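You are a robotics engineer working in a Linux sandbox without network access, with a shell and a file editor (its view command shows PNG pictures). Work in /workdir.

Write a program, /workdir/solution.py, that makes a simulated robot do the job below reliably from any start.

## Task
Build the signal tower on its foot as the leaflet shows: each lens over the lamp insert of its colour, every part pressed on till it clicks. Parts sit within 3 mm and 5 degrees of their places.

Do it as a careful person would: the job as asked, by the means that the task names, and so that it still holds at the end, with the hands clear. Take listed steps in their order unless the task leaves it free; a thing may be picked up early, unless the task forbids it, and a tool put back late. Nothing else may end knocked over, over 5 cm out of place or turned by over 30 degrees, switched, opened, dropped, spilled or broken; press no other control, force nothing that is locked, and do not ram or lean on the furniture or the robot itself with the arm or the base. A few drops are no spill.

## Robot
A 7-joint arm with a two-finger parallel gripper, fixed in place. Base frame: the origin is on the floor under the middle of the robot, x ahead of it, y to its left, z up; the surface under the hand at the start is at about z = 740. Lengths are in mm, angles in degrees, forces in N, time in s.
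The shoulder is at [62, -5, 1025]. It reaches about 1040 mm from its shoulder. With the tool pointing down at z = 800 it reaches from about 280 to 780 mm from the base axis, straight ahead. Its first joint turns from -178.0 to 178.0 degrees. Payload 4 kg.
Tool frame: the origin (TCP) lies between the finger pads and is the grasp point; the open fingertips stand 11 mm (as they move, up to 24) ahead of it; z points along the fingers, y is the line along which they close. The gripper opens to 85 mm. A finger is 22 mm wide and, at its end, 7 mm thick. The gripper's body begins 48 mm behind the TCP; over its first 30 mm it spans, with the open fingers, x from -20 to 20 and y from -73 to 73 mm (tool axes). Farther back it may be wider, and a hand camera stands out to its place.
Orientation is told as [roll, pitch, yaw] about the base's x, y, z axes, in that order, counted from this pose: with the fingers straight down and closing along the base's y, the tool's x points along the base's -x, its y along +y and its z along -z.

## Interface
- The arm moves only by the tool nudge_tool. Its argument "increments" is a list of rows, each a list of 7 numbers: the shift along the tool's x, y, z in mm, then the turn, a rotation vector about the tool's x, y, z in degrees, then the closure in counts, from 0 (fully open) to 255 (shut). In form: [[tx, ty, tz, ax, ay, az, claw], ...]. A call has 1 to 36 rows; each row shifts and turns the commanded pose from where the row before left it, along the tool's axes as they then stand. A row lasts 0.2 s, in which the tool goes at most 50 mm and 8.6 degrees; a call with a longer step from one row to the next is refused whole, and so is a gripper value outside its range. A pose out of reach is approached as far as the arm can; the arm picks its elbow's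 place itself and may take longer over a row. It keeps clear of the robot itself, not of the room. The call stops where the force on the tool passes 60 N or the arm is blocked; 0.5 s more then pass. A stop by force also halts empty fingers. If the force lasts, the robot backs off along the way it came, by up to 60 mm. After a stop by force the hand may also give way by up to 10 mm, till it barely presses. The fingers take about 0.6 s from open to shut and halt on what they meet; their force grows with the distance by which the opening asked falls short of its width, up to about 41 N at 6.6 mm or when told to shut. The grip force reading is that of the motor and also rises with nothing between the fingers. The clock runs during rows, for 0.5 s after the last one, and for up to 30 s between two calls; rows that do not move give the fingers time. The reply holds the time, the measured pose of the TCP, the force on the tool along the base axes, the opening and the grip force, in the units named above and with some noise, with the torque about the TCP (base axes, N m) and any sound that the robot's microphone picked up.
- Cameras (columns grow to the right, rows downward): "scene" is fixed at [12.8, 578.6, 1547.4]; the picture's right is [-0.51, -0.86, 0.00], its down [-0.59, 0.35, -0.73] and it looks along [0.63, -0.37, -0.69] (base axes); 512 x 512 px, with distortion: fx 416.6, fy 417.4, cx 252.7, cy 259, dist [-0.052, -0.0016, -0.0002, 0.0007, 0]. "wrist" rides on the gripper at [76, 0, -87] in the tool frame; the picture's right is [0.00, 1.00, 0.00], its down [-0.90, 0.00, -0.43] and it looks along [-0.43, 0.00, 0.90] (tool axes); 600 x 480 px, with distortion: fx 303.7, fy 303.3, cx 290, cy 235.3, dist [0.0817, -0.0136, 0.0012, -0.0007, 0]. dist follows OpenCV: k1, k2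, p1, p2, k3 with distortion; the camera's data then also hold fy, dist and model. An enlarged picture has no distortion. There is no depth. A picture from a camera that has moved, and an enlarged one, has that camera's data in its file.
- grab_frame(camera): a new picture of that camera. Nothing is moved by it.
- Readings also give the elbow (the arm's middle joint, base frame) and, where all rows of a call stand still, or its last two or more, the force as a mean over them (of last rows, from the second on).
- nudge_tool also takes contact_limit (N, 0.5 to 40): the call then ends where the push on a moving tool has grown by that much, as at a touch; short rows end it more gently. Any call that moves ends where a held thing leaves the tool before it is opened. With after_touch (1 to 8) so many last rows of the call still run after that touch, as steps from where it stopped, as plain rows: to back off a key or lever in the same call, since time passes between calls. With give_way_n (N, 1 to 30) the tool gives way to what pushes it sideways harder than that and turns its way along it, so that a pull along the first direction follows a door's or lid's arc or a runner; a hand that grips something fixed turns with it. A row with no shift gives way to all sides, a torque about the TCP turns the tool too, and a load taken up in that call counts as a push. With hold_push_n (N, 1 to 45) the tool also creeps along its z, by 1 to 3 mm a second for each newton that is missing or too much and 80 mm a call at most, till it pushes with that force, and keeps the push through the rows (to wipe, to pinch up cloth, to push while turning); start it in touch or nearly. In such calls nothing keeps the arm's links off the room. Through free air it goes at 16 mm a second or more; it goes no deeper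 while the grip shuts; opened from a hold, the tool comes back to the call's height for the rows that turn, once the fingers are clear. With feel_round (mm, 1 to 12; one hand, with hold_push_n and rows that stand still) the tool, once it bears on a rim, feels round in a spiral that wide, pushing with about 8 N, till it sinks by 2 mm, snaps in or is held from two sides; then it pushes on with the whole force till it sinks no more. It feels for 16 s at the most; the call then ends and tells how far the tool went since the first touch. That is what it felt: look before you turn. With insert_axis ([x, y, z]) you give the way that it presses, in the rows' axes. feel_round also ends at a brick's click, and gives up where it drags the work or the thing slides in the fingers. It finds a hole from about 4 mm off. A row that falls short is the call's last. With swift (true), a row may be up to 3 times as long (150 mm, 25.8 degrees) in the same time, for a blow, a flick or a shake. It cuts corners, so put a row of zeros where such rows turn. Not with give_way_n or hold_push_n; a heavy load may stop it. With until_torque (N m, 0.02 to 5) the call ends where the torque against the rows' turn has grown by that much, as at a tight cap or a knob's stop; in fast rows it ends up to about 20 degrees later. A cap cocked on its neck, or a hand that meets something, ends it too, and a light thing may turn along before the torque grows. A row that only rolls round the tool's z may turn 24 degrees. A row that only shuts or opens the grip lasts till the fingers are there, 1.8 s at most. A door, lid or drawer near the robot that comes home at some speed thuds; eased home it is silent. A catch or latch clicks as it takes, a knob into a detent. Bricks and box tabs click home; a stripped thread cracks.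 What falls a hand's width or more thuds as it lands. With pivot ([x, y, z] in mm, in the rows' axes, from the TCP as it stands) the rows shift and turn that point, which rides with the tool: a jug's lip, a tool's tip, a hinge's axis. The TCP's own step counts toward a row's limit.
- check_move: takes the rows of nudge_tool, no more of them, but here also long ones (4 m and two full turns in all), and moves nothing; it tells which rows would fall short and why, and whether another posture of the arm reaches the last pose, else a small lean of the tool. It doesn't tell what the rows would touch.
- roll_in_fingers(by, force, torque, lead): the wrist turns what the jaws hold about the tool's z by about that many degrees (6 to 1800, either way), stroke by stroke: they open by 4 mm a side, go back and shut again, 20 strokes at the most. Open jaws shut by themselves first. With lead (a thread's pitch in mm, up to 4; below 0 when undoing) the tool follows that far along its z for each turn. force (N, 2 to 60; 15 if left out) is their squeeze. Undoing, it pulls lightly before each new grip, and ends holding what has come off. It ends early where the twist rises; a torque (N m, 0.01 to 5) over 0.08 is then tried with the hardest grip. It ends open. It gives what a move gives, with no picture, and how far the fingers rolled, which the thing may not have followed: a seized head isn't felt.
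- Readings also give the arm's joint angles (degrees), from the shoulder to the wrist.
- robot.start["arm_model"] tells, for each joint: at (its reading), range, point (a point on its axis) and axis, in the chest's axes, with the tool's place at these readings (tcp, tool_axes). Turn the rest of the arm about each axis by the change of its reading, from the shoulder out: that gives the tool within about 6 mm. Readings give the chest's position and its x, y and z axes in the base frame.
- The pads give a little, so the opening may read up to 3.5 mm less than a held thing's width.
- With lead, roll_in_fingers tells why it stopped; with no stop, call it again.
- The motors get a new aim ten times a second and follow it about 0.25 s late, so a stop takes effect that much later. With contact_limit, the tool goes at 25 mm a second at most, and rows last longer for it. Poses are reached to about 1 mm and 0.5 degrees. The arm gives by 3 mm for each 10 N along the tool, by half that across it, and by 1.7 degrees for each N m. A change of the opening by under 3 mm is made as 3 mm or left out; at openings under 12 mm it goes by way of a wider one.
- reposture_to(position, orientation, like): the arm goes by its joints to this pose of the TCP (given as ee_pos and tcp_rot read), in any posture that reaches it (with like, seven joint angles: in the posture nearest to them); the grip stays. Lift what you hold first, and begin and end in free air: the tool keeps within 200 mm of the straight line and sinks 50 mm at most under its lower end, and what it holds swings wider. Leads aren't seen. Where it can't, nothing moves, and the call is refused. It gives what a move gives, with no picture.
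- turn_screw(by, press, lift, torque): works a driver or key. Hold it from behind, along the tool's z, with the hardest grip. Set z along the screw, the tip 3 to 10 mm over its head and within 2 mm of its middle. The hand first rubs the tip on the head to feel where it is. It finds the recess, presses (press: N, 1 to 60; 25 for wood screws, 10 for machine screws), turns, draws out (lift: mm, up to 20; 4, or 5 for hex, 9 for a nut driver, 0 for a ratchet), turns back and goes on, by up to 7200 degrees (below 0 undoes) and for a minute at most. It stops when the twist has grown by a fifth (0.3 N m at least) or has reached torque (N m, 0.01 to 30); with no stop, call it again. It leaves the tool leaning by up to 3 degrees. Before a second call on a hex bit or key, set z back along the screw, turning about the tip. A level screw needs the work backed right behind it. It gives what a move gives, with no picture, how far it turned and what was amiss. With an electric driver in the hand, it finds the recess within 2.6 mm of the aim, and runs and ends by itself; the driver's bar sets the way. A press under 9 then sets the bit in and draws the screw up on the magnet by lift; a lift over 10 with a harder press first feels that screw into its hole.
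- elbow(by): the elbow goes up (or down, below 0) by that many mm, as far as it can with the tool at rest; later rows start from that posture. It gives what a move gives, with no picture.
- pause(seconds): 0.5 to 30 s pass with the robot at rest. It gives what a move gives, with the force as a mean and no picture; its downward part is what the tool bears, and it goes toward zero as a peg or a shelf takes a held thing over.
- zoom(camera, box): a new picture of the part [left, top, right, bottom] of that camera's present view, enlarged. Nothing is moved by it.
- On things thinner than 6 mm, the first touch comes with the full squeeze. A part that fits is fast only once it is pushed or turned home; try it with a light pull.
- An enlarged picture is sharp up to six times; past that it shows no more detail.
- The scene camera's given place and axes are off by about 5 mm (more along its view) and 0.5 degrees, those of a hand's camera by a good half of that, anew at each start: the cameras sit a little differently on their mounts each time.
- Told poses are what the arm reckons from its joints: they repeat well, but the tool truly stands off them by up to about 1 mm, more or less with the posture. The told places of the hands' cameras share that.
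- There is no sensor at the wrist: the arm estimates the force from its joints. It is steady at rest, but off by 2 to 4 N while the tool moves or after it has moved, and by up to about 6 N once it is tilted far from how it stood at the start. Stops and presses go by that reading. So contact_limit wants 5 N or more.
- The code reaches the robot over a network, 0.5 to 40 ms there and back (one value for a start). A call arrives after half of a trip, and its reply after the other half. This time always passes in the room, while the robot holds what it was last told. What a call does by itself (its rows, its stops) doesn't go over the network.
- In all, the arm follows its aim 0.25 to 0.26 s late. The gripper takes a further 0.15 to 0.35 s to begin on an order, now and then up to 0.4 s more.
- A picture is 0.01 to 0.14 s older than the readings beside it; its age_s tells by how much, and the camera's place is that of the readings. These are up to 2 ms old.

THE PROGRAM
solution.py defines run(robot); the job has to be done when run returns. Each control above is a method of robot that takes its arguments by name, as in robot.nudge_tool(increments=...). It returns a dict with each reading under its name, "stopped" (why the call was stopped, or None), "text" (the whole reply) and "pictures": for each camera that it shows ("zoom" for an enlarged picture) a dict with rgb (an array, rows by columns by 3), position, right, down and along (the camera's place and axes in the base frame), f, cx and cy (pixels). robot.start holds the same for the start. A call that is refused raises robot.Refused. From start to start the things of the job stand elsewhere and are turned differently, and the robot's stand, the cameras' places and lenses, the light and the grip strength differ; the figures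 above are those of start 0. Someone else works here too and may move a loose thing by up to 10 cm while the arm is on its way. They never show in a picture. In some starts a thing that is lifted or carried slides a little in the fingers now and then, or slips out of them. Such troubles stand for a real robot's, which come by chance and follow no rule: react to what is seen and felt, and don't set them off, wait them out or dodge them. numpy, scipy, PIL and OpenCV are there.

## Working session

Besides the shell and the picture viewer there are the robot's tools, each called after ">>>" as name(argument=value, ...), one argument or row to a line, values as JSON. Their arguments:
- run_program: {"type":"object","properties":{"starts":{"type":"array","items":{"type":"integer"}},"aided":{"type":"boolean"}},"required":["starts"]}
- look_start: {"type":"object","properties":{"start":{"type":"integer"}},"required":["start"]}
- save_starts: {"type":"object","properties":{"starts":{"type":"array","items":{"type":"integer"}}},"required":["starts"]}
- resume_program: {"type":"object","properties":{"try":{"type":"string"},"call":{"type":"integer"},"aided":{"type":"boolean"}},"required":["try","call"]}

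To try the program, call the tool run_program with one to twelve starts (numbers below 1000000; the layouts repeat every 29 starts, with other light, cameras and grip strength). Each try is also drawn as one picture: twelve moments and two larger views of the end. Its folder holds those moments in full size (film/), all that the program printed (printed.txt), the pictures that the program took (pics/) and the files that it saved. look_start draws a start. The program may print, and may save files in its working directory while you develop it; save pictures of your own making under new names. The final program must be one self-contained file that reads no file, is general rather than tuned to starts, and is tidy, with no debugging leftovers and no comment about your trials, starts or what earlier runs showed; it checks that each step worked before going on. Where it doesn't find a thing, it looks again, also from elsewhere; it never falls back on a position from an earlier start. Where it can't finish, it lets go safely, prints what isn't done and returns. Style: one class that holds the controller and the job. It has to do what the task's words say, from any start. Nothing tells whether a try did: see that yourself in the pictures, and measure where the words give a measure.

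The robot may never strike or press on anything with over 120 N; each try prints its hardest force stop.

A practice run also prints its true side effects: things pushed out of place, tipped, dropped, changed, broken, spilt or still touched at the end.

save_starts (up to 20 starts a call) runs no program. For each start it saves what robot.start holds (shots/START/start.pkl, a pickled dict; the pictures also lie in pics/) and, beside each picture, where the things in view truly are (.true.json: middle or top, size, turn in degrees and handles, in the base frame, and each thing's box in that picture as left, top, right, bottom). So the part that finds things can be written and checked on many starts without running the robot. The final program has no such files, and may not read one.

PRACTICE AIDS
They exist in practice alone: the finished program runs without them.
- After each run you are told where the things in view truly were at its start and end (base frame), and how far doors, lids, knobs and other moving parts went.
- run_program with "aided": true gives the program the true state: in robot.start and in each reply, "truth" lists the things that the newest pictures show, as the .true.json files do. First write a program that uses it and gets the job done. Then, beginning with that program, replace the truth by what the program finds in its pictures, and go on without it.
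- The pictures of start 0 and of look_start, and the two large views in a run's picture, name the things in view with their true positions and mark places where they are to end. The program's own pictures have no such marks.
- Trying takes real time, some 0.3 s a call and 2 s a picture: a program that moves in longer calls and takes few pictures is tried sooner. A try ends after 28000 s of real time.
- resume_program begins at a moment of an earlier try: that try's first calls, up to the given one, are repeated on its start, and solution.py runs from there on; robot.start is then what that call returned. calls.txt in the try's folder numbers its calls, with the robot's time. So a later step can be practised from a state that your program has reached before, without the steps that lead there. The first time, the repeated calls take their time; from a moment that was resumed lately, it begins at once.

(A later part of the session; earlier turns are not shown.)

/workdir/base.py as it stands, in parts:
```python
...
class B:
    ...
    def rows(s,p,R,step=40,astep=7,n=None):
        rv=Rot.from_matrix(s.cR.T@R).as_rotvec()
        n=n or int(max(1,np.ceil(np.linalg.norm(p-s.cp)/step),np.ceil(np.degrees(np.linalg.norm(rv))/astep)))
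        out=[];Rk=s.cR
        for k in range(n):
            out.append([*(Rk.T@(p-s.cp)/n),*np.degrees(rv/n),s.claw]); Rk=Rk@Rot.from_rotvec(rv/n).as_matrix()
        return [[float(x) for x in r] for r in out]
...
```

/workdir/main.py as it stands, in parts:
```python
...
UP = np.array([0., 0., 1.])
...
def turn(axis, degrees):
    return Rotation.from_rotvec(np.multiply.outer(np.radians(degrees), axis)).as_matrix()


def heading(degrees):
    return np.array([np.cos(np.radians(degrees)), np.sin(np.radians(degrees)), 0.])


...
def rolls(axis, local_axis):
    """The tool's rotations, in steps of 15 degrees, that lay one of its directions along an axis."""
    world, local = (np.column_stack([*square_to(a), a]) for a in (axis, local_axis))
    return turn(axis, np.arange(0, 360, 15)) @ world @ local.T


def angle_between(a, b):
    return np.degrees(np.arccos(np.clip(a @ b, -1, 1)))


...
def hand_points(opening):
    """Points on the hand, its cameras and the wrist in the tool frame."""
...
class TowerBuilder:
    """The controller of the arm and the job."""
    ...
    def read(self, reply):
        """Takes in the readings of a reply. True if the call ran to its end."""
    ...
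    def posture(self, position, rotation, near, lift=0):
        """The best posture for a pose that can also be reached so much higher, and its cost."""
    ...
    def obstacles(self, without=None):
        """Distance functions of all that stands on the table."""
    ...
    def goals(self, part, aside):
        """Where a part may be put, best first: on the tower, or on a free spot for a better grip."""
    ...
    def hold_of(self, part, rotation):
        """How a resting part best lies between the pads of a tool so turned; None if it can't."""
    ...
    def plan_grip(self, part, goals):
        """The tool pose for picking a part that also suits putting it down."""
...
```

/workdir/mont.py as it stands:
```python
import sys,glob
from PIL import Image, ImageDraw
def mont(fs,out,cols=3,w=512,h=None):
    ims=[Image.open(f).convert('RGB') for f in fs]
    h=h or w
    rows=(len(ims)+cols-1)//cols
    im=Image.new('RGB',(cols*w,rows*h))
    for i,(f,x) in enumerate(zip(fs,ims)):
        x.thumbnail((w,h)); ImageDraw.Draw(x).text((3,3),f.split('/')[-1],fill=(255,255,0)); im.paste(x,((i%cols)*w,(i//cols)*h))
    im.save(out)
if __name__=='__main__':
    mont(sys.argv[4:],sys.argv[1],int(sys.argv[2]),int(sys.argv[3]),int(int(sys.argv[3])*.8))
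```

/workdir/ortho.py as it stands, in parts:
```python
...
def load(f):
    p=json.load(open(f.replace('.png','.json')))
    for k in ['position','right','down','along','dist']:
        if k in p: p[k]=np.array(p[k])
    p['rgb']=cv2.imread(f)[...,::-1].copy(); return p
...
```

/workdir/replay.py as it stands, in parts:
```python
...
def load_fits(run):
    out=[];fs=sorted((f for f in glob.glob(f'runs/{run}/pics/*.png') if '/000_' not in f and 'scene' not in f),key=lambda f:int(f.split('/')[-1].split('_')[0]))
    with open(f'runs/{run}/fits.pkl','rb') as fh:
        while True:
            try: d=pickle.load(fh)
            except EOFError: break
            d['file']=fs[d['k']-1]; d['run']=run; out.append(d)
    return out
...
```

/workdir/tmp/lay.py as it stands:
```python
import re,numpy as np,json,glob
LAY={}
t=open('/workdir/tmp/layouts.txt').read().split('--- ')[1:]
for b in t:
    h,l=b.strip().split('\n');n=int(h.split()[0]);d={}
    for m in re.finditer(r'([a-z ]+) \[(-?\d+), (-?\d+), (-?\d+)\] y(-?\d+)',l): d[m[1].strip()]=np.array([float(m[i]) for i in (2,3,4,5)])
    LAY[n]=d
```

```bash
cd /workdir && cat > tmp/t_state.py <<'EOF'
exec(open('off1.py').read().split("if __name__")[0])
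def load_state(f):
    b=TowerBuilder.__new__(TowerBuilder); d,n=pickle.load(open(f,'rb')); vars(b).update(d); b.paper=[]; return b
def topview(b,centre,half=110,k=4,extra=None):
    g=np.mgrid[-half:half:1/k,-half:half:1/k]; pts=np.stack([centre[0]-g[0],centre[1]-g[1],np.full_like(g[0],b.table+7)],-1)
    d=np.min([f(pts) for f in b.obstacles()],0)
    im=np.where(d[...,None]<0,(90,90,90),(255,255,255)).astype(np.uint8).copy()
    if extra is not None:
        for p in extra:
            if p[2]<b.table+30: cv2.circle(im,(int((centre[1]-p[1]+half)*k),int((centre[0]-p[0]+half)*k)),2,(0,0,255),-1)
    return im
if __name__=='__main__':
  ims=[]
  for f in sys.argv[1:]:
    b=load_state(f); p=b.parts[len(b.built)]
    print(p.name,p.base,p.axis,b.holder,b.plate_yaw,b.foot.base)
    t=time.time(); g=b.plan_grip(p,b.goals(p,False)); print(time.time()-t,g and (g.position,g.cost,g.opening,g.hold.axis,g.hold.base))
    ims.append(topview(b,p.base,extra=g and g.position+hand_points(g.opening)@g.rotation.T))
  cv2.imwrite('tmp/a.png',np.hstack(ims))
EOF
python tmp/t_state.py runs/023_start13/state0185.pkl runs/023_start17/state0262.pkl; python mont.py tmp/b.png 3 600 runs/023_start13/s0025.jpg runs/023_start13/s0037.jpg runs/023_start17/s0025.jpg; ls runs/023_start17/s0*
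```

```text
orange insert [ 463.6 -270.1  749.5] [ 0.3 -1.   0. ] (array([ 459.8, -355.3,  739.9]), 47.63008117675781, 98.98491668701172, 22.823884963989258) 46 [ 630.3 -204.3  739.9]
0.3122098445892334 None
red insert [709.   85.5 750.6] [-0.1 -1.  -0. ] (array([ 610.8, -141.9,  740.7]), 90.0635178387165, 100.88741302490234, 22.9695987701416) 90 [640.1  98.2 740.7]
0.24878144264221191 None
runs/023_start17/s0002.jpg
runs/023_start17/s0004.jpg
runs/023_start17/s0006.jpg
runs/023_start17/s0023.jpg
runs/023_start17/s0027.jpg
runs/023_start17/s0029.jpg
runs/023_start17/s0031.jpg
runs/023_start17/s0034.jpg
runs/023_start17/s0067.jpg
runs/023_start17/s0101.jpg
runs/023_start17/s0122.jpg
runs/023_start17/s0163.jpg
runs/023_start17/s0165.jpg
runs/023_start17/s0168.jpg
runs/023_start17/s0201.jpg
runs/023_start17/s0233.jpg
runs/023_start17/s0266.jpg
runs/023_start17/s0270.jpg
runs/023_start17/s0283.jpg
runs/023_start17/s0305.jpg
runs/023_start17/s0326.jpg
runs/023_start17/s0347.jpg
runs/023_start17/s0367.jpg
runs/023_start17/s0388.jpg
runs/023_start17/s0408.jpg
runs/023_start17/s0429.jpg
runs/023_start17/s0451.jpg
runs/023_start17/s0455.jpgTraceback (most recent call last):
  File "/workdir/mont.py", line 12, in <module>
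    mont(sys.argv[4:],sys.argv[1],int(sys.argv[2]),int(sys.argv[3]),int(int(sys.argv[3])*.8))
    ~~~~^^^^^^^^^^^^^^^^^^^^^^^^^^^^^^^^^^^^^^^^^^^^^^^^^^^^^^^^^^^^^^^^^^^^^^^^^^^^^^^^^^^^^
  File "/workdir/mont.py", line 4, in mont
    ims=[Image.open(f).convert('RGB') for f in fs]
         ~~~~~~~~~~^^^
    fp = builtins.open(filename, "rb")
FileNotFoundError: [Errno 2] No such file or directory: 'runs/023_start17/s0025.jpg'
```

```bash
cd /workdir && python mont.py tmp/b.png 3 600 runs/023_start13/s0027.jpg runs/023_start13/s0114.jpg runs/023_start17/s0023.jpg; python -c "
from PIL import Image
a=Image.open('tmp/a.png').resize((900,450));b=Image.open('tmp/b.png');c=Image.new('RGB',(1800,930));c.paste(b,(0,0));c.paste(a,(0,480));c.save('tmp/m1.png')"
```

```text
(no output)
```

View /workdir/tmp/m1.png

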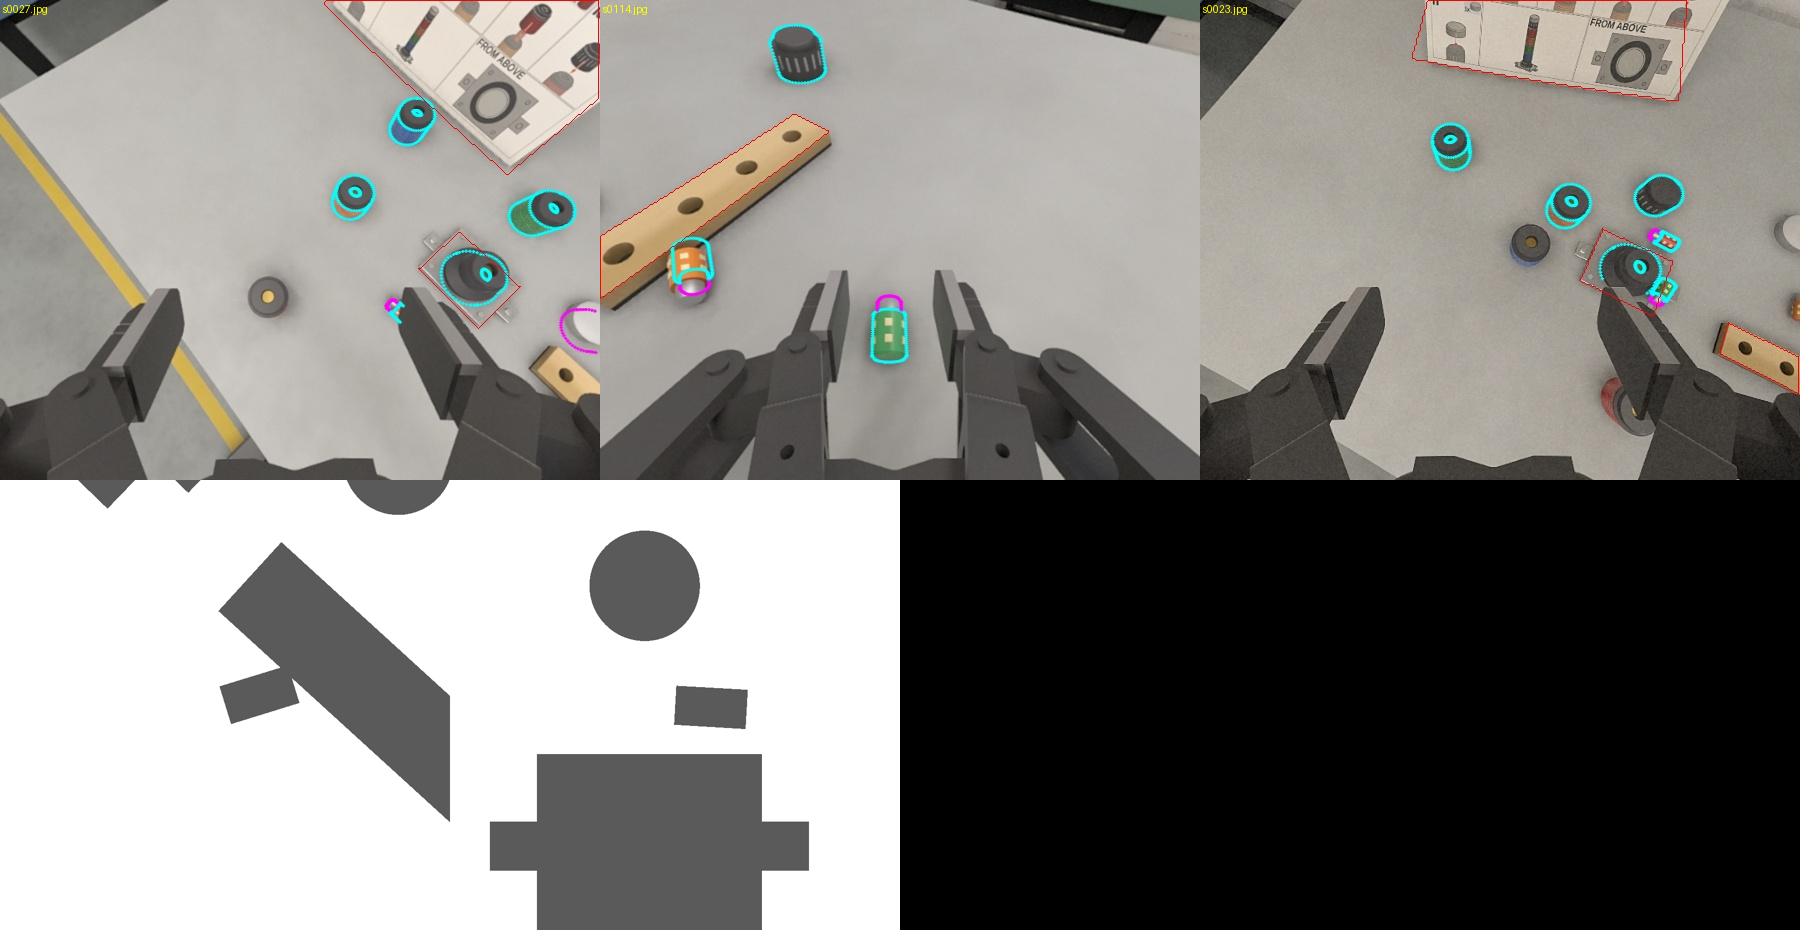

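```bash
cd /workdir && cat > tmp/t_dbg.py <<'EOF'
exec(open('tmp/t_state.py').read().split("if __name__=='__main__':\n  ims")[0])
for f in sys.argv[1:]:
    b=load_state(f); part=b.parts[len(b.built)]
    obs=b.obstacles(part); rows=[]
    for axis in [turn([0, 1., 0], lean) @ -UP for lean in range(0, 360, 10)] + [heading(90), heading(-90)]:
        for rotation in rolls(part.axis, axis):
            tilt, slant = angle_between(rotation[:, 2], -UP), abs(rotation[2, 1])
            if tilt>62 or slant>.55: continue
            hold=b.hold_of(part,rotation)
            if not hold: rows.append((-99,lean if 0 else axis,tilt,slant,None)); continue
            pos=part.base-rotation@hold.base
            local=np.vstack([hand_points(hold.width),hand_points(hold.width+7)]); pts=pos+local@rotation.T; spare=4*(local[:,2]<-40)
            room=np.array([(d(pts)-spare).min() for d in obs]); i=room.argmin(); j=(obs[i](pts)-spare).argmin()
            q,c=b.posture(pos+UP*50,rotation,b.joints,-50)
            rows.append((room.min(),axis,tilt,slant,i,len(obs),local[j],hold.base,c))
    rows.sort(key=lambda r:-r[0])
    for r in rows[:10]: print(*[np.round(x,1) if x is not None else x for x in r])
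    print([ (r[1].round(1).tolist(),round(r[2])) for r in rows if r[0]==-99 and abs(r[1][1])>.5])
EOF
python tmp/t_dbg.py runs/023_start13/state0185.pkl runs/023_start17/state0262.pkl
```

```text
-2.8 [-0.6  0.   0.8] 50.2 0.0 12 14 [-3.7 17.  24. ] [19.5  0.   1.8] 29.3
-2.8 [0.6 0.  0.8] 50.2 0.0 12 14 [  3.7 -17.   24. ] [-19.5  -0.    1.8] 24.4
-3.3 [-1.   0.   0.2] 18.1 0.3 12 14 [-11.  10.  24.] [27.2  0.  17.6] 47.1
-3.3 [1.  0.  0.2] 18.1 0.3 12 14 [ 11. -10.  24.] [-27.2  -0.   17.6] 37.6
-3.6 [-0.5  0.   0.9] 60.2 0.0 12 14 [ 3.7 20.5 23.7] [17.2  0.  -2. ] 32.0
-3.6 [0.5 0.  0.9] 60.2 0.0 12 14 [ -3.7 -20.5  23.7] [-17.3  -0.   -2. ] 27.9
-3.9 [-1.  0. -0.] 15.0 0.3 12 14 [-11.  10.  24.] [24.5  0.  22.5] 40.2
-3.9 [1. 0. 0.] 15.0 0.3 12 14 [ 11. -10.  24.] [-24.5  -0.   22.5] 7.6
-4.7 [-0.8  0.   0.6] 40.2 0.0 12 14 [-3.7 17.  24. ] [24.2  0.   2.5] 26.6
-4.7 [0.8 0.  0.6] 40.2 0.0 12 14 [  3.7 -17.   24. ] [-24.2  -0.    2.5] 23.3
[]
7.9 [0. 1. 0.] 15.0 0.0 1 12 [ 19.  -30.8 -21. ] [ -0.  -17.5  20. ] inf
4.1 [-1.   0.  -0.2] 18.1 0.3 8 12 [-11.  -20.5  23.7] [26.2 -0.  26.9] inf
4.1 [ 1.   0.  -0.2] 18.1 0.3 8 12 [11.  20.5 23.7] [-26.2   0.   26.9] inf
1.4 [0. 1. 0.] 30.0 0.0 1 12 [ 19.  -30.8 -21. ] [  3.  -17.5  21. ] inf
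1.4 [ 0. -1.  0.] 30.0 0.0 1 12 [-19.   30.8 -21. ] [-3.  17.5 21. ] inf
-0.4 [ 0.9  0.  -0.3] 20.3 0.0 8 12 [11. 23. 18.] [-23.1   0.   28.2] 19.9
-0.8 [-0.9  0.  -0.5] 30.3 0.0 8 12 [-11. -23.  18.] [20.5 -0.  33.3] 24.8
-0.8 [ 0.9  0.  -0.5] 30.3 0.0 8 12 [11. 23. 18.] [-20.5   0.   33.3] 19.3
-1.0 [-0.9  0.  -0.3] 20.3 0.0 6 12 [  79.  -48. -136.] [23.1 -0.  28.2] 21.8
-1.1 [-0.8  0.  -0.6] 40.3 0.0 8 12 [-11. -23.  18.] [17.2 -0.  38. ] 27.4
[]
```

```bash
cd /workdir && awk -F'[][ ]' '$2>=248 && $2<=312' runs/023_start0/log.txt | cut -c1-200 | grep -v "repost\|scan"; awk -F'[][ ]' '$2>=128 && $2<=150' runs/023_start17/log.txt | cut -c1-200| grep -v "repost\|scan"
```

```text
[248 368]     .nudge 1 at [647.5 301.7 977.3] err [ 0.1  0.  -0.3] F [-1.11, -0.37, 0.52] w 24.4  
[249 370]   push 27 give [0.11, 0.06, 0.83] F0 [-0.4 -0.9 -0.6] tilt 10
[250 373]      .nudge 11 at [646.8 301.1 947.9] err [ 2.4  1.  17.6] F [-0.07, -1.21, 18.13] w 24.8 HEARD snap 
[251 375]      .nudge 6 at [647.  300.3 948.2] err [ 1.1 -0.3  7. ] F [-0.92, -1.67, 25.59] w 20.9  
[252 377]      .nudge 9 at [647.8 301.7 952.1] err [ -3.   -0.7 -24.6] F [-0.55, -1.08, -1.47] w 24.4  
[253 378]  press -> True sc 0.87/1.00 [-0.7 -0.4  1.3] tilt 0.1 
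[253 378] fix ===== red insert
[253 378]  plan_grip -> red insert pos [524.3  75.9 768.7] tilt 20 q [ -2.  43.   0.  90. -21.  59. -47.] cost 143 open 36 lean 70.0 base [-23.1   0.   28.7] y -0 
[253 378]  pick red insert
[255 381]     .nudge 1 at [ 647.5  301.4 1031.6] err [-0.3 -0.3 -0.5] F [-1.44, -1.55, -0.87] w 36.4  
[258 384]   inspect -> red insert sc 0.84/1.00 [509.2 103.5 750.4] [0.47, -0.88, 0.0] TERR [ 0.5 -0.9  0.5] 
[260 387]   inspect -> red insert sc 0.79/1.00 [509.6 103.1 750.9] [0.47, -0.88, 0.0] TERR [ 0.8 -1.4  0.9] 
[262 389]   inspect -> red insert sc 0.76/1.00 [509.8 102.9 750.9] [0.47, -0.88, 0.01] TERR [ 1.  -1.5  1. ] 
[263 390]     .nudge 1 at [524.4  74.9 769.9] err [ 0.  -0.3 -0.1] F [-0.47, -0.65, -0.76] w 20.0  
[265 392]   measure_held -> sc 0.66/1.00 base [-24.7  -0.2  29.5] lean 71.8 y -0.3 TERR [ 0.3 -0.3 -0.1] 
[265 392]  pick -> True 
[265 392]  put 
[268 399]   tower_offset -> sc 0.74/0.10 [ 0.5 -0.  -0. ] 
[268 399]   lower [641.6 299.4 912.2] tower True tilt 72 q [ 25.  36.   1. 127.   6. -56.  -3.]
[270 399]    measure_held -> sc 0.73/0.97 base [-23.4   2.4  39.2] lean 41.4 y -1.6 TERR [ 1.5 -1.5 -4.8] 
[272 403]    measure_held -> sc 0.71/1.00 base [-24.1   2.2  39.6] lean 41.4 y -1.6 TERR [-1.3 -2.1 -5.4] 
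[274 404]    measure_held -> sc 0.71/1.00 base [-24.6   2.   39.9] lean 41.4 y -1.6 TERR [-0.7 -1.8 -5. ] 
[276 407]   lower -> True [ 0.2 -0.6  2.1] 
[277 408]     .nudge 1 at [634.4 295.9 960.4] err [ 0.1 -0.1  0.1] F [-1.27, -1.84, -0.21] w 29.5  
[278 409]  press red insert
[280 413]  press -> False sc 0.37/0.90 [2.6 5.1 0.6] tilt 5.6 
[281 414]    .nudge 1 at [ 647.1  301.7 1002.2] err [-0.3  0.  -0.4] F [-1.35, 0.0, -1.52] w 85.3  
[284 416]  inspect -> red insert sc 0.88/1.00 [633.8 295.5 932.5] [0.8, 0.6, 0.0] TERR [ 0.8 -0.1  0.6] 
[284 416]  plan_grip -> red insert pos [649.9 314.6 953.9] tilt 15 q [  31.   56.  -15.   31. -153.  -94.   -1.] cost 276 open 36 lean -90.0 base [24.5 -0.  22. ] y 0 
[284 416]  pick red insert
[285 419]     .nudge 1 at [ 647.2  301.7 1062.1] err [0.2 0.  0.2] F [-1.71, -0.62, -1.71] w 36.4  
[288 431]   inspect -> red insert sc 0.83/1.00 [633.4 295.2 933. ] [0.8, 0.6, -0.01] TERR [ 0.4 -0.3  0.9] 
[290 433]   inspect -> red insert sc 0.82/1.00 [633.5 295.3 933.1] [0.8, 0.6, -0.01] TERR [ 0.5 -0.2  1. ] 
[292 434]   inspect -> red insert sc 0.83/1.00 [633.3 295.3 933.5] [0.8, 0.6, -0.01] TERR [ 0.3 -0.2  1.4] 
[293 436]     .nudge 1 at [649.2 314.5 954. ] err [-0.7 -0.1 -0.2] F [-0.76, -0.85, -0.76] w 19.6  
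[295 437]   measure_held -> sc 0.80/1.00 base [23.7 -1.3 22.6] lean -89.8 y 0.1 TERR [ 0.7 -1.   0.4] 
[295 437]  pick -> True 
[295 437]  put 
[299 449]   tower_offset -> sc 0.71/0.26 [0.1 0.3 0. ] 
[299 449]   lower [641.2 299.7 912.2] tower True tilt 90 q [  -3.   59.   -1.   96. -100.   84.  -25.]
[300 449]    measure_held -> sc 0.77/0.88 base [23.8 -0.9 21.4] lean -89.8 y 0.3 TERR [ 0.5 -0.5 -0. ] 
[302 451]    measure_held -> sc 0.74/0.84 base [23.8 -1.2 21.4] lean -89.8 y 0.3 TERR [ 1.  -0.8 -0. ] 
[304 452]    measure_held -> sc 0.68/0.72 base [23.7 -0.8 21.1] lean -89.8 y 0.3 TERR [ 0.8 -1.1  0.9] 
[305 454]      .nudge 7 at [635.4 279.2 938.2] err [ 0.3 -0.2 -0.3] F [-2.7, -2.2, -1.1] w 19.6 HEARD pop 
[305 454]   lower -> True [ 0.2 -0.4  2.2] 
[306 455]     .nudge 1 at [635.3 279.2 938.1] err [ 0.2 -0.2 -0.4] F [-2.44, -2.14, -1.79] w 30.4 HEARD snap 
[307 456]  press red insert
[312 467]     .nudge 1 at [ 647.2  301.3 1003. ] err [-0.2 -0.4  0.4] F [0.09, -0.14, -0.65] w 0.0  
[128 217]     .nudge 1 at [488.9 -74.  769.9] err [ 0.1 -0.1 -0.1] F [-1.24, -0.79, -0.85] w 19.7  
[130 218]   measure_held -> sc 0.88/0.89 base [24.3  1.6 23.8] lean -80.2 y -0.3 TERR [-0.  -2.   0.2] 
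[130 218]  pick -> True cpu1.6
[130 218]  put 
[134 229]   tower_offset -> sc 0.60/0.51 [0. 0. 0.] 
[134 229]   lower [640.1  98.2 826.7] tower True tilt 80 q [-25.  61.  -1. 103. -93.  78. -16.]
[135 229]    measure_held -> sc 0.82/1.00 base [27.7  0.1 17.7] lean -88.7 y -0.4 TERR [-0.4 -0.7  0.3] 
[137 230]    measure_held -> sc 0.79/0.92 base [27.8  0.2 17.3] lean -89.2 y 0.0 TERR [-0.6 -0.8  0.4] 
[139 232]    measure_held -> sc 0.63/0.72 base [27.8  0.1 17.2] lean -89.2 y 0.2 TERR [-0.8 -1.5 -0.1] 
[140 233]      .nudge 6 at [631.5  83.7 861.7] err [-0.7 -0.2  4.5] F [-0.4, -4.0, -1.3] w 19.1  stopped in row 6: the force on the tool changed by as much as was aske
[141 234]   lower -> False [-0.1  0.3 19.6] 
[143 236]   tower_offset -> sc 0.60/0.46 [0. 0. 0.] 
[143 236]   lower [640.1  98.2 826.7] tower True tilt 89 q [-27.  68.  -5. 100. -93.  84. -12.]
[144 236]    measure_held -> sc 0.77/0.85 base [27.7  0.2 17.2] lean -89.1 y -0.0 TERR [-0.4 -1.7  0.4] 
[146 237]    measure_held -> sc 0.78/0.91 base [27.6  0.4 17.1] lean -89.1 y -0.1 TERR [-0.4 -1.5  0.7] 
[148 238]    measure_held -> sc 0.65/0.73 base [27.6  0.2 17.1] lean -89.1 y -0.0 TERR [-0.5 -1.7  0.8] 
[149 240]   lower -> True [-0.6  0.1  2.6] 
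[150 242]     .nudge 1 at [631.2  83.6 857. ] err [-0.2  0.4 -0.4] F [0.13, -3.32, -1.24] w 29.9  
```

```bash
cd /workdir && python mont.py tmp/m1.png 4 450 runs/023_start0/f0265.jpg runs/023_start0/f0270.jpg runs/023_start0/f0272.jpg runs/023_start0/f0274.jpg runs/023_start17/f0130.jpg runs/023_start17/f0135.jpg runs/023_start17/f0139.jpg runs/023_start0/f0304.jpg; python - <<'EOF'
exec(open('/workdir/replay.py').read())
for d in load_fits('023_start0'):
    if d['n'] in (265,270,274):
        print(d['n'],d['tag'],d['result'].score,[t for t in d['truth'] if 'red' in t['name'] and 'insert' in t['name']])
EOF
```

```text
265 measure_held 0.6585765856028604 [{'name': 'red lamp insert', 'centre': [517.0, 90.0, 810.0], 'size': [20.0, 20.0, 35.0], 'yaw': -157.0, 'tilt': 90, 'foot_top_z': [800.0, 820.0]}]
270 measure_held 0.7259074266301018 [{'name': 'red lamp insert', 'centre': [641.0, 299.0, 950.0], 'size': [20.0, 20.0, 35.0], 'yaw': -149.0, 'tilt': 2, 'foot_top_z': [932.0, 967.0]}]
274 measure_held 0.7110537206710447 [{'name': 'red lamp insert', 'centre': [642.0, 302.0, 948.0], 'size': [20.0, 20.0, 35.0], 'yaw': -148.0, 'tilt': 29, 'foot_top_z': [928.0, 969.0]}]
```

View /workdir/tmp/m1.png

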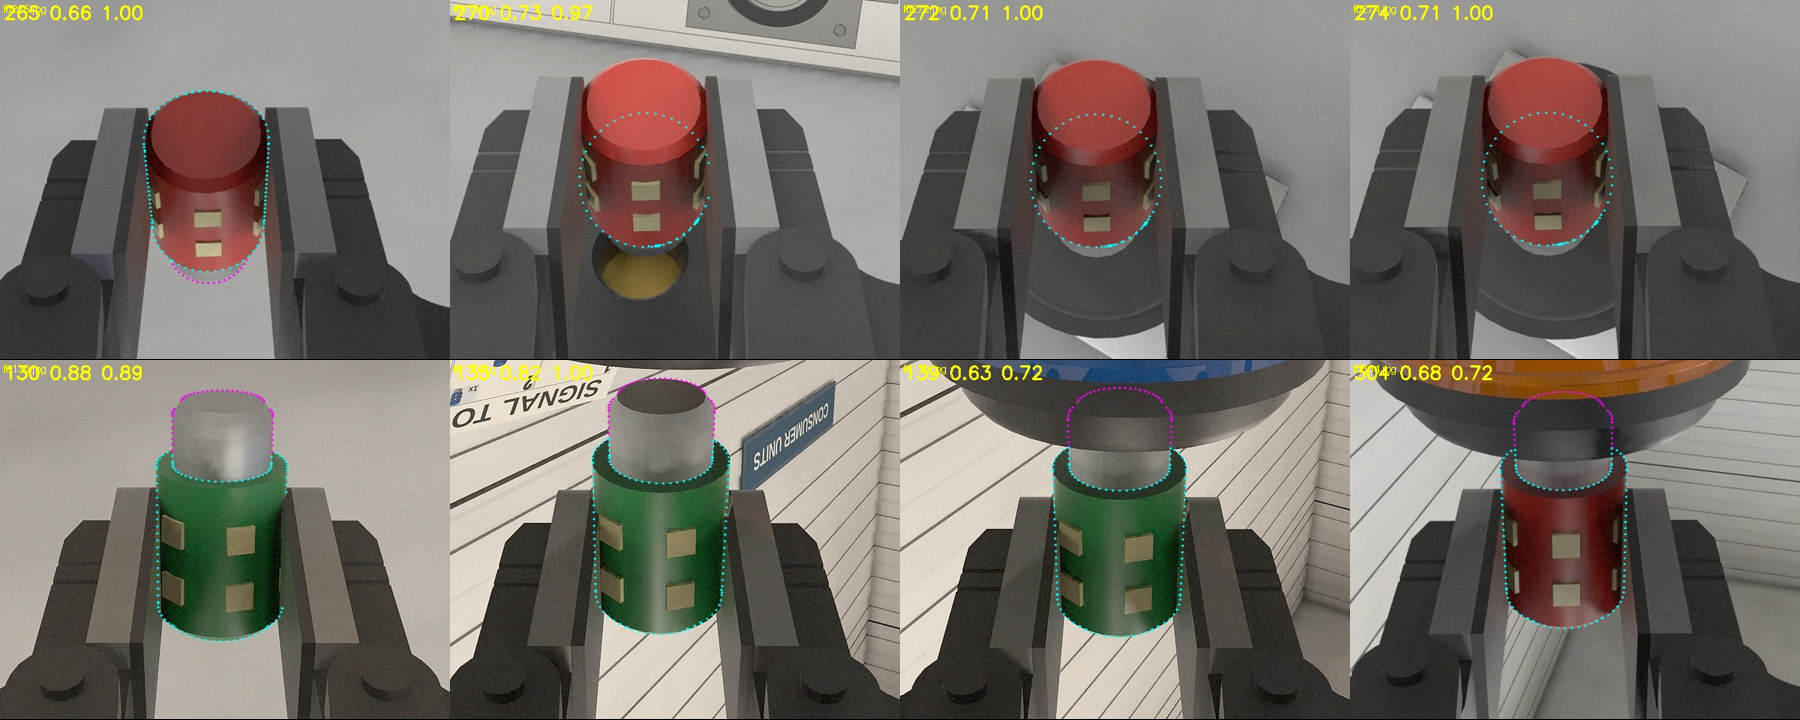

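```bash
cd /workdir && awk -F'[][ ]' '$2>=340 && $2<=356' runs/023_start0/log.txt | cut -c1-200 | grep -v "repost\|scan"; cat runs/02[13]*/log.txt | grep -o "HEARD [a-z, ]*" | sort | uniq -c; grep -h -A3 "push " runs/023_*/log.txt | grep -v "^--" | sed 's/\.nudge//' | cut -c1-130 | awk '/push/{printf "\n%s",$0;next}{match($0,/err.*/); printf " | %s", substr($0,RSTART,62)}' | sed 's/  */ /g' | cut -c1-270
```

```text
[340 500]   lower -> True [ 0.3 -0.6  2.3] 
[341 502]     .nudge 1 at [637.9 298.7 952. ] err [ 0.1 -0.3  0.2] F [-1.66, -0.69, -0.74] w 64.8  
[342 503]  press red lens
[345 506]     .nudge 1 at [ 647.3  301.3 1020.6] err [-0.1 -0.4 -0. ] F [-1.24, -1.14, -2.38] w 24.8  
[346 508]   push 27 give [0.08, 0.04, 0.83] F0 [-0.9 -0.5 -0.7] tilt 10
[347 511]      .nudge 11 at [646.9 301.2 990.9] err [ 1.6  0.6 17.6] F [-0.89, -0.95, 18.4] w 24.8 HEARD snap 
[348 513]      .nudge 6 at [648.9 296.6 989.5] err [ 2.6 -4.3  5.2] F [-1.24, -4.57, 25.56] w 23.9 HEARD pop 
[349 515]      .nudge 9 at [647.4 301.8 996.3] err [ -4.2   3.7 -21.6] F [-2.0, -1.1, -1.0] w 25.2 HEARD snap stopped in row 7: the held thing left the tool; the commanded pose is 
[350 516]   push 27 give [0.08, 0.04, 0.83] F0 [-1.8 -1.1 -1.5] tilt 10
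[351 519]      .nudge 11 at [646.8 301.4 990.3] err [ 1.5  0.8 17.1] F [-1.98, -1.41, 19.08] w 22.4  
[352 520]      .nudge 5 at [646.7 301.5 990.3] err [0.4 0.4 5.4] F [-2.77, -2.37, 24.79] w 22.8  
[353 523]      .nudge 9 at [647.5 302.5 995.3] err [ -1.8  -0.4 -22.2] F [-1.28, -1.49, -1.25] w 24.8  
[354 524]  press -> True sc 0.85/1.00 [-0.5 -0.3  1.6] tilt 0.2 
[354 524] fix ===== black buzzer
[354 524]  plan_grip -> black buzzer pos [700.9 170.3 766.1] tilt 10 q [15. 53.  0. 66. -0. 51.  0.] cost 40 open 70 lean 10.0 base [-4.8  0.  25.4] y 0 
[354 524]  pick black buzzer
[355 526]     .nudge 1 at [ 646.8  302.2 1035.6] err [-0.7 -0.3  0.3] F [-1.45, -1.12, -1.68] w 70.0  
      2 HEARD pop 
     30 HEARD snap 
      1 HEARD snap stopped in row 

[61 114] push 27 give [0.19, 0.1, 0.82] F0 [-0.6 -0.1 0.1] tilt 10 | err [ 3.6 1.9 17.1] F [-1.46, -0.51, 18.23] w 0.0 HEARD snap | err [1.4 0.7 6.6] F [-2.54, -1.45, 25.4] w 0.0 | err [ -4.5 -2.7 -23.3] F [-0.53, 0.57, -1.56] w 0.0 
[93 153] push 27 give [0.17, 0.09, 0.82] F0 [-0.8 -0.7 -1. ] tilt 10 | err [ 4.2 2.2 16.9] F [-1.76, -1.1, 19.93] w 24.8 HEARD snap | err [ 1.2 -0.2 4.9] F [-1.97, -1.07, 25.72] w 22.0 | err [ -5.1 -1.4 -23. ] F [-1.1, -0.83, -0.29] w 23.9 
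[126 207] push 27 give [0.16, 0.08, 0.83] F0 [-0.9 -0.3 -1.2] tilt 10 | err [ 3.7 1.5 17.3] F [-2.6, -1.2, 18.05] w 0.0 HEARD snap | err [1.1 0.7 6.3] F [-3.47, -2.05, 26.04] w 0.0 | err [ -4.3 -1.8 -24. ] F [-0.81, -0.33, -1.41] w 0.0 
[160 249] push 27 give [0.14, 0.08, 0.83] F0 [-1.5 -0.6 -1. ] tilt 10 | err [ 3.4 1.4 17.6] F [-3.1, -1.34, 19.55] w 24.4 HEARD snap | err [0.7 0.4 5.3] F [-2.87, -1.6, 25.36] w 24.8 | err [ -3.6 -2.1 -23. ] F [-2.23, -0.61, -0.82] w 24.4 
[216 327] push 27 give [0.13, 0.07, 0.83] F0 [-0.7 -1. -0.7] tilt 10 | err [ 2.1 1.4 17.7] F [-3.51, -2.61, 18.79] w 0.0 HEARD snap | err [0.7 0.5 6.2] F [-4.27, -3.28, 26.91] w 0.0 | err [ -2.3 -2.2 -24.1] F [-1.31, -1.1, -1.19] w 0.0 
[249 370] push 27 give [0.11, 0.06, 0.83] F0 [-0.4 -0.9 -0.6] tilt 10 | err [ 2.4 1. 17.6] F [-0.07, -1.21, 18.13] w 24.8 HEARD snap | err [ 1.1 -0.3 7. ] F [-0.92, -1.67, 25.59] w 20.9 | err [ -3. -0.7 -24.6] F [-0.55, -1.08, -1.47] w 24.4 
[313 468] push 27 give [0.09, 0.05, 0.83] F0 [-0.4 0.5 -0.5] tilt 10 | err [ 2.2 1.1 17.6] F [-1.72, 0.71, 18.76] w 0.0 HEARD snap | err [0.5 0.3 6.4] F [-1.48, 0.45, 26.28] w 0.0 | err [ -1.8 -1.4 -23.8] F [-1.44, 0.38, -1.3] w 0.0 
[346 508] push 27 give [0.08, 0.04, 0.83] F0 [-0.9 -0.5 -0.7] tilt 10 | err [ 1.6 0.6 17.6] F [-0.89, -0.95, 18.4] w 24.8 HEARD snap | err [ 2.6 -4.3 5.2] F [-1.24, -4.57, 25.56] w 23.9 HEARD pop | err [ -4.2 3.7 -21.6] F [-2.0, -1.1, -1.0] w 25.2 HEARD snap
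[350 516] push 27 give [0.08, 0.04, 0.83] F0 [-1.8 -1.1 -1.5] tilt 10 | err [ 1.5 0.8 17.1] F [-1.98, -1.41, 19.08] w 22.4 | err [0.4 0.4 5.4] F [-2.77, -2.37, 24.79] w 22.8 | err [ -1.8 -0.4 -22.2] F [-1.28, -1.49, -1.25] w 24.8 
[385 557] push 27 give [0.06, 0.03, 0.83] F0 [-0.6 -0.9 -0.8] tilt 10 | err [ 1. 0.5 17.7] F [-1.75, -1.53, 20.76] w 0.0 HEARD snap | err [0.4 0.2 4.5] F [-2.66, -1.85, 25.02] w 0.0 | err [ -1.1 0.1 -23.4] F [-0.79, -0.67, 0.02] w 0.0 
[419 599] push 27 give [0.04, 0.02, 0.83] F0 [-1.7 -0.4 0.7] tilt 10 | err [ 1.5 0.6 17.8] F [-1.32, -0.68, 20.87] w 0.0 HEARD snap | err [0.5 0.2 5.7] F [-2.27, -1.19, 27.41] w 0.0 | err [ -1.1 0.2 -23.8] F [-1.52, -0.38, -0.41] w 0.0 
[65 118] push 27 give [0.19, -0.07, 0.75] F0 [-0.4 -1.2 1.5] tilt 10 | err [ 4.1 -1.3 15.1] F [-0.18, -1.29, 18.54] w 0.0 HEARD snap | err [ 1.5 -0.5 6. ] F [-1.57, -0.9, 26.54] w 0.0 | err [ -5.4 1.6 -21.9] F [-0.95, -0.55, -1.17] w 0.0 
[102 164] push 27 give [0.18, -0.06, 0.75] F0 [-1. -1. 0.6] tilt 10 | err [ 4. -0.9 15.1] F [-1.34, -0.89, 19.8] w 24.8 HEARD snap | err [ 1.2 -0.4 5.8] F [-1.42, -1.23, 27.03] w 25.2 | err [ -4.8 1.4 -21.1] F [0.75, -0.51, -1.09] w 24.5 
[143 224] push 27 give [0.16, -0.06, 0.75] F0 [-1.3 1. 1.1] tilt 10 | err [ 3. -0.8 15.3] F [-3.19, -0.61, 19.44] w 0.0 HEARD snap | err [ 1.3 -0.3 6. ] F [-2.35, -1.55, 27.18] w 0.0 | err [ -4.2 1.4 -21.1] F [-0.82, -0.7, 0.37] w 0.0 
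[181 269] push 27 give [0.15, -0.05, 0.76] F0 [ 0.1 -1.9 -0.9] tilt 10 | err [ 2.9 -1.8 15.1] F [-1.41, -0.83, 20.02] w 24.8 HEARD snap | err [ 0.9 -0.3 4.5] F [-0.62, -0.54, 25.76] w 24.8 | err [ -3. 1.9 -19.7] F [-0.67, -0.92, -0.23] w 23.5 
[60 122] push 27 give [0.2, 0.04, 0.72] F0 [-1.6 -1.7 -0.3] tilt 10 | err [ 4.3 1.1 15. ] F [-2.34, -0.82, 19.83] w 0.0 HEARD snap | err [1.2 0.2 5. ] F [-3.53, -1.31, 26.38] w 0.0 | err [ -4.7 -1.2 -19.3] F [-0.06, -2.52, -0.31] w 0.0 
[93 163] push 27 give [0.18, 0.03, 0.73] F0 [-1.6 -1.7 -1.4] tilt 10 | err [ 3.6 1.3 15. ] F [-1.43, -3.69, 20.13] w 24.4 HEARD snap | err [1. 0.1 4. ] F [-2.92, -4.19, 25.65] w 24.9 | err [ -4.1 -1.7 -18.7] F [-2.1, -1.91, -0.13] w 24.1 
[156 254] push 27 give [0.17, 0.03, 0.73] F0 [-1. -2.2 -0.3] tilt 10 | err [ 3.3 0.9 15.5] F [-2.85, -2.64, 19.93] w 0.0 HEARD snap | err [1. 0.1 4.9] F [-3.67, -2.24, 26.22] w 0.0 | err [ -3.3 -1.5 -19.9] F [-1.91, -1.83, -0.64] w 0.0 
[194 304] push 27 give [0.16, 0.03, 0.73] F0 [-1. -1.8 -0.8] tilt 10 | err [ 3.5 1.1 15.3] F [-3.05, -2.11, 21.12] w 24.9 HEARD snap | err [0.4 0.9 3.9] F [-3.11, -0.71, 25.71] w 21.5 | err [ -3.2 -1.6 -19.3] F [-1.18, -2.1, -1.27] w 24.4 stopped
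[225 352] push 27 give [0.14, 0.03, 0.73] F0 [-2.4 -1.2 -0.7] tilt 10 | err [ 2.8 1. 15.6] F [-2.81, -2.52, 17.84] w 0.0 HEARD snap | err [1. 0.1 5.9] F [-3.14, -2.22, 25.52] w 0.0 | err [ -3.7 -1.2 -22.2] F [-1.76, -1.82, -0.73] w 0.0 
[258 391] push 27 give [0.12, 0.03, 0.74] F0 [-2.7 -1.4 0. ] tilt 10 | err [ 2.1 0.8 15.8] F [-2.11, -2.91, 21.8] w 24.9 HEARD snap | err [0.6 0.2 3.8] F [-3.03, -2.97, 26.76] w 24.9 | err [ -3.1 -0.2 -19.5] F [-2.27, -1.16, 0.34] w 24.4 
```

```bash
cd /workdir && awk -F'[][ ]' '$2>=275 && $2<=283' runs/023_start17/log.txt | cut -c1-200; tail -22 runs/023_start17/log.txt | cut -c1-200
```

```text
[275 412]   inspect -> black buzzer sc 0.70/0.96 [764.8 171.6 741.2] [0.0, 0.0, 1.0] TERR [ 0.8 -1.4  1.7] 
[276 414]     .nudge 1 at [764.2 171.2 767.3] err [-0.6 -0.   0.2] F [-1.63, 0.29, -0.37] w 53.6  
[278 415]   measure_held -> sc 0.85/0.87 base [-3.9  1.4 26. ] lean 8.6 y -0.0 TERR [ 0.2 -1.3  0.6] 
[278 415]  pick -> True 
[278 415]  put 
[279 417]     .repost [26. 48.  0. 74. -1. 49.  4.] dq 6.0 err [ 36.3 -17.1  -1.2]  the held thing left the tool; the commanded pose is now the measured one
[279 417]   travel -> FAILED [620.5 277.8 831.9] [26. 48.  0. 74. -1. 49.  4.] 
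[279 417]  plan_grip -> red insert None 
[279 417]  plan_grip -> grey cap pos [806.8 -96.5 765.5] tilt 10 q [-8. 68.  0. 32. -1. 70.  8.] cost 230 open 70 lean 10.0 base [-9.3  0.  23.5] y 0 
[279 417]  pick grey cap
[280 419]     .nudge 3 at [658.4 258.5 871. ] err [ 1.6 -2.2  0.3] F [-0.6, -2.2, -1.2] w 0.0  
[281 420]     .nudge 1 at [658.4 258.4 870.8] err [ 0.  -0.1 -0.2] F [-0.7, -2.18, -1.24] w 70.5  
[282 423]     .repost [-8. 68.  0. 32. -1. 70.  8.] dq 2.0 err [-0.1 -0.4 -0.1]  
[283 423]   scan -> unknown: black buzzer 
[449 603]     .nudge 1 at [615.7 274.5 858.9] err [-0.3  0.  -0.6] F [-1.46, -1.6, -0.85] w 69.9  
[450 605]     .repost [26. 48.  0. 75. -1. 47.  5.] dq 0.0 err [ 0.3  0.1 -0.3]  
[451 605]   scan -> unknown: black buzzer 
[452 605]   inspect -> grey cap sc 1.00/1.00 [615.3 273.2 741.3] [0.0, 0.0, 1.0] TERR [ 0.4 -1.8  1.8] 
[453 606]     .nudge 2 at [623.4 277.6 824.6] err [0.3 0.  0.2] F [-1.72, -2.33, 0.39] w 69.9  
[453 606]  pick -> False 
[453 606]  plan_grip -> red insert None 
[453 606]  plan_grip -> grey cap pos [619.8 275.8 766.1] tilt 10 q [26. 48.  0. 76. -1. 46.  5.] cost 216 open 70 lean 10.0 base [-9.3 -0.  23.5] y 0 
[453 606]  pick grey cap
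[455 608]   scan -> unknown: black buzzer 
[456 608]   inspect -> grey cap sc 0.99/1.00 [615.2 273.1 741. ] [0.0, 0.0, 1.0] TERR [ 0.3 -1.9  1.5] 
[458 611]   inspect -> grey cap sc 0.85/1.00 [615.4 273.2 741.2] [0.0, 0.0, 1.0] TERR [ 0.4 -1.8  1.7] 
[460 613]   inspect -> grey cap sc 0.91/1.00 [615.4 273.2 741.1] [0.0, 0.0, 1.0] TERR [ 0.5 -1.7  1.6] 
[461 615]     .nudge 1 at [619.6 275.7 766.5] err [-0.3 -0.1  0.5] F [-0.88, -1.9, 0.64] w 53.6  
[464 616]   measure_held -> sc 0.69/0.90 base [-9.   1.  17.4] lean 9.5 y 0.4 TERR [ 0.6 -1.6  1.1] 
[464 616]  pick -> True cpu1.7
[464 616]  put 
[464 616]  put 
[465 621]   .nudge 4 at [619.5 275.5 762.8] err [-0.4 -0.3 22.1] F [-1.8, -0.6, -1.3] w 53.6  stopped in row 3: the force on the tool changed by as much as was aske
[466 622]   .nudge 1 at [619.4 275.5 762.7] err [-0.1  0.  -0.1] F [-1.74, -0.72, -1.5] w 64.1  
[468 624]   .nudge 1 at [619.5 275.9 822.4] err [ 0.   0.4 -0.4] F [-2.0, -1.07, -0.24] w 85.3  
[469 627]   .repost [32.  4.  0. 93.  1. 73. -5.] dq 2.0 err [0.6 0.4 0.5]  
```

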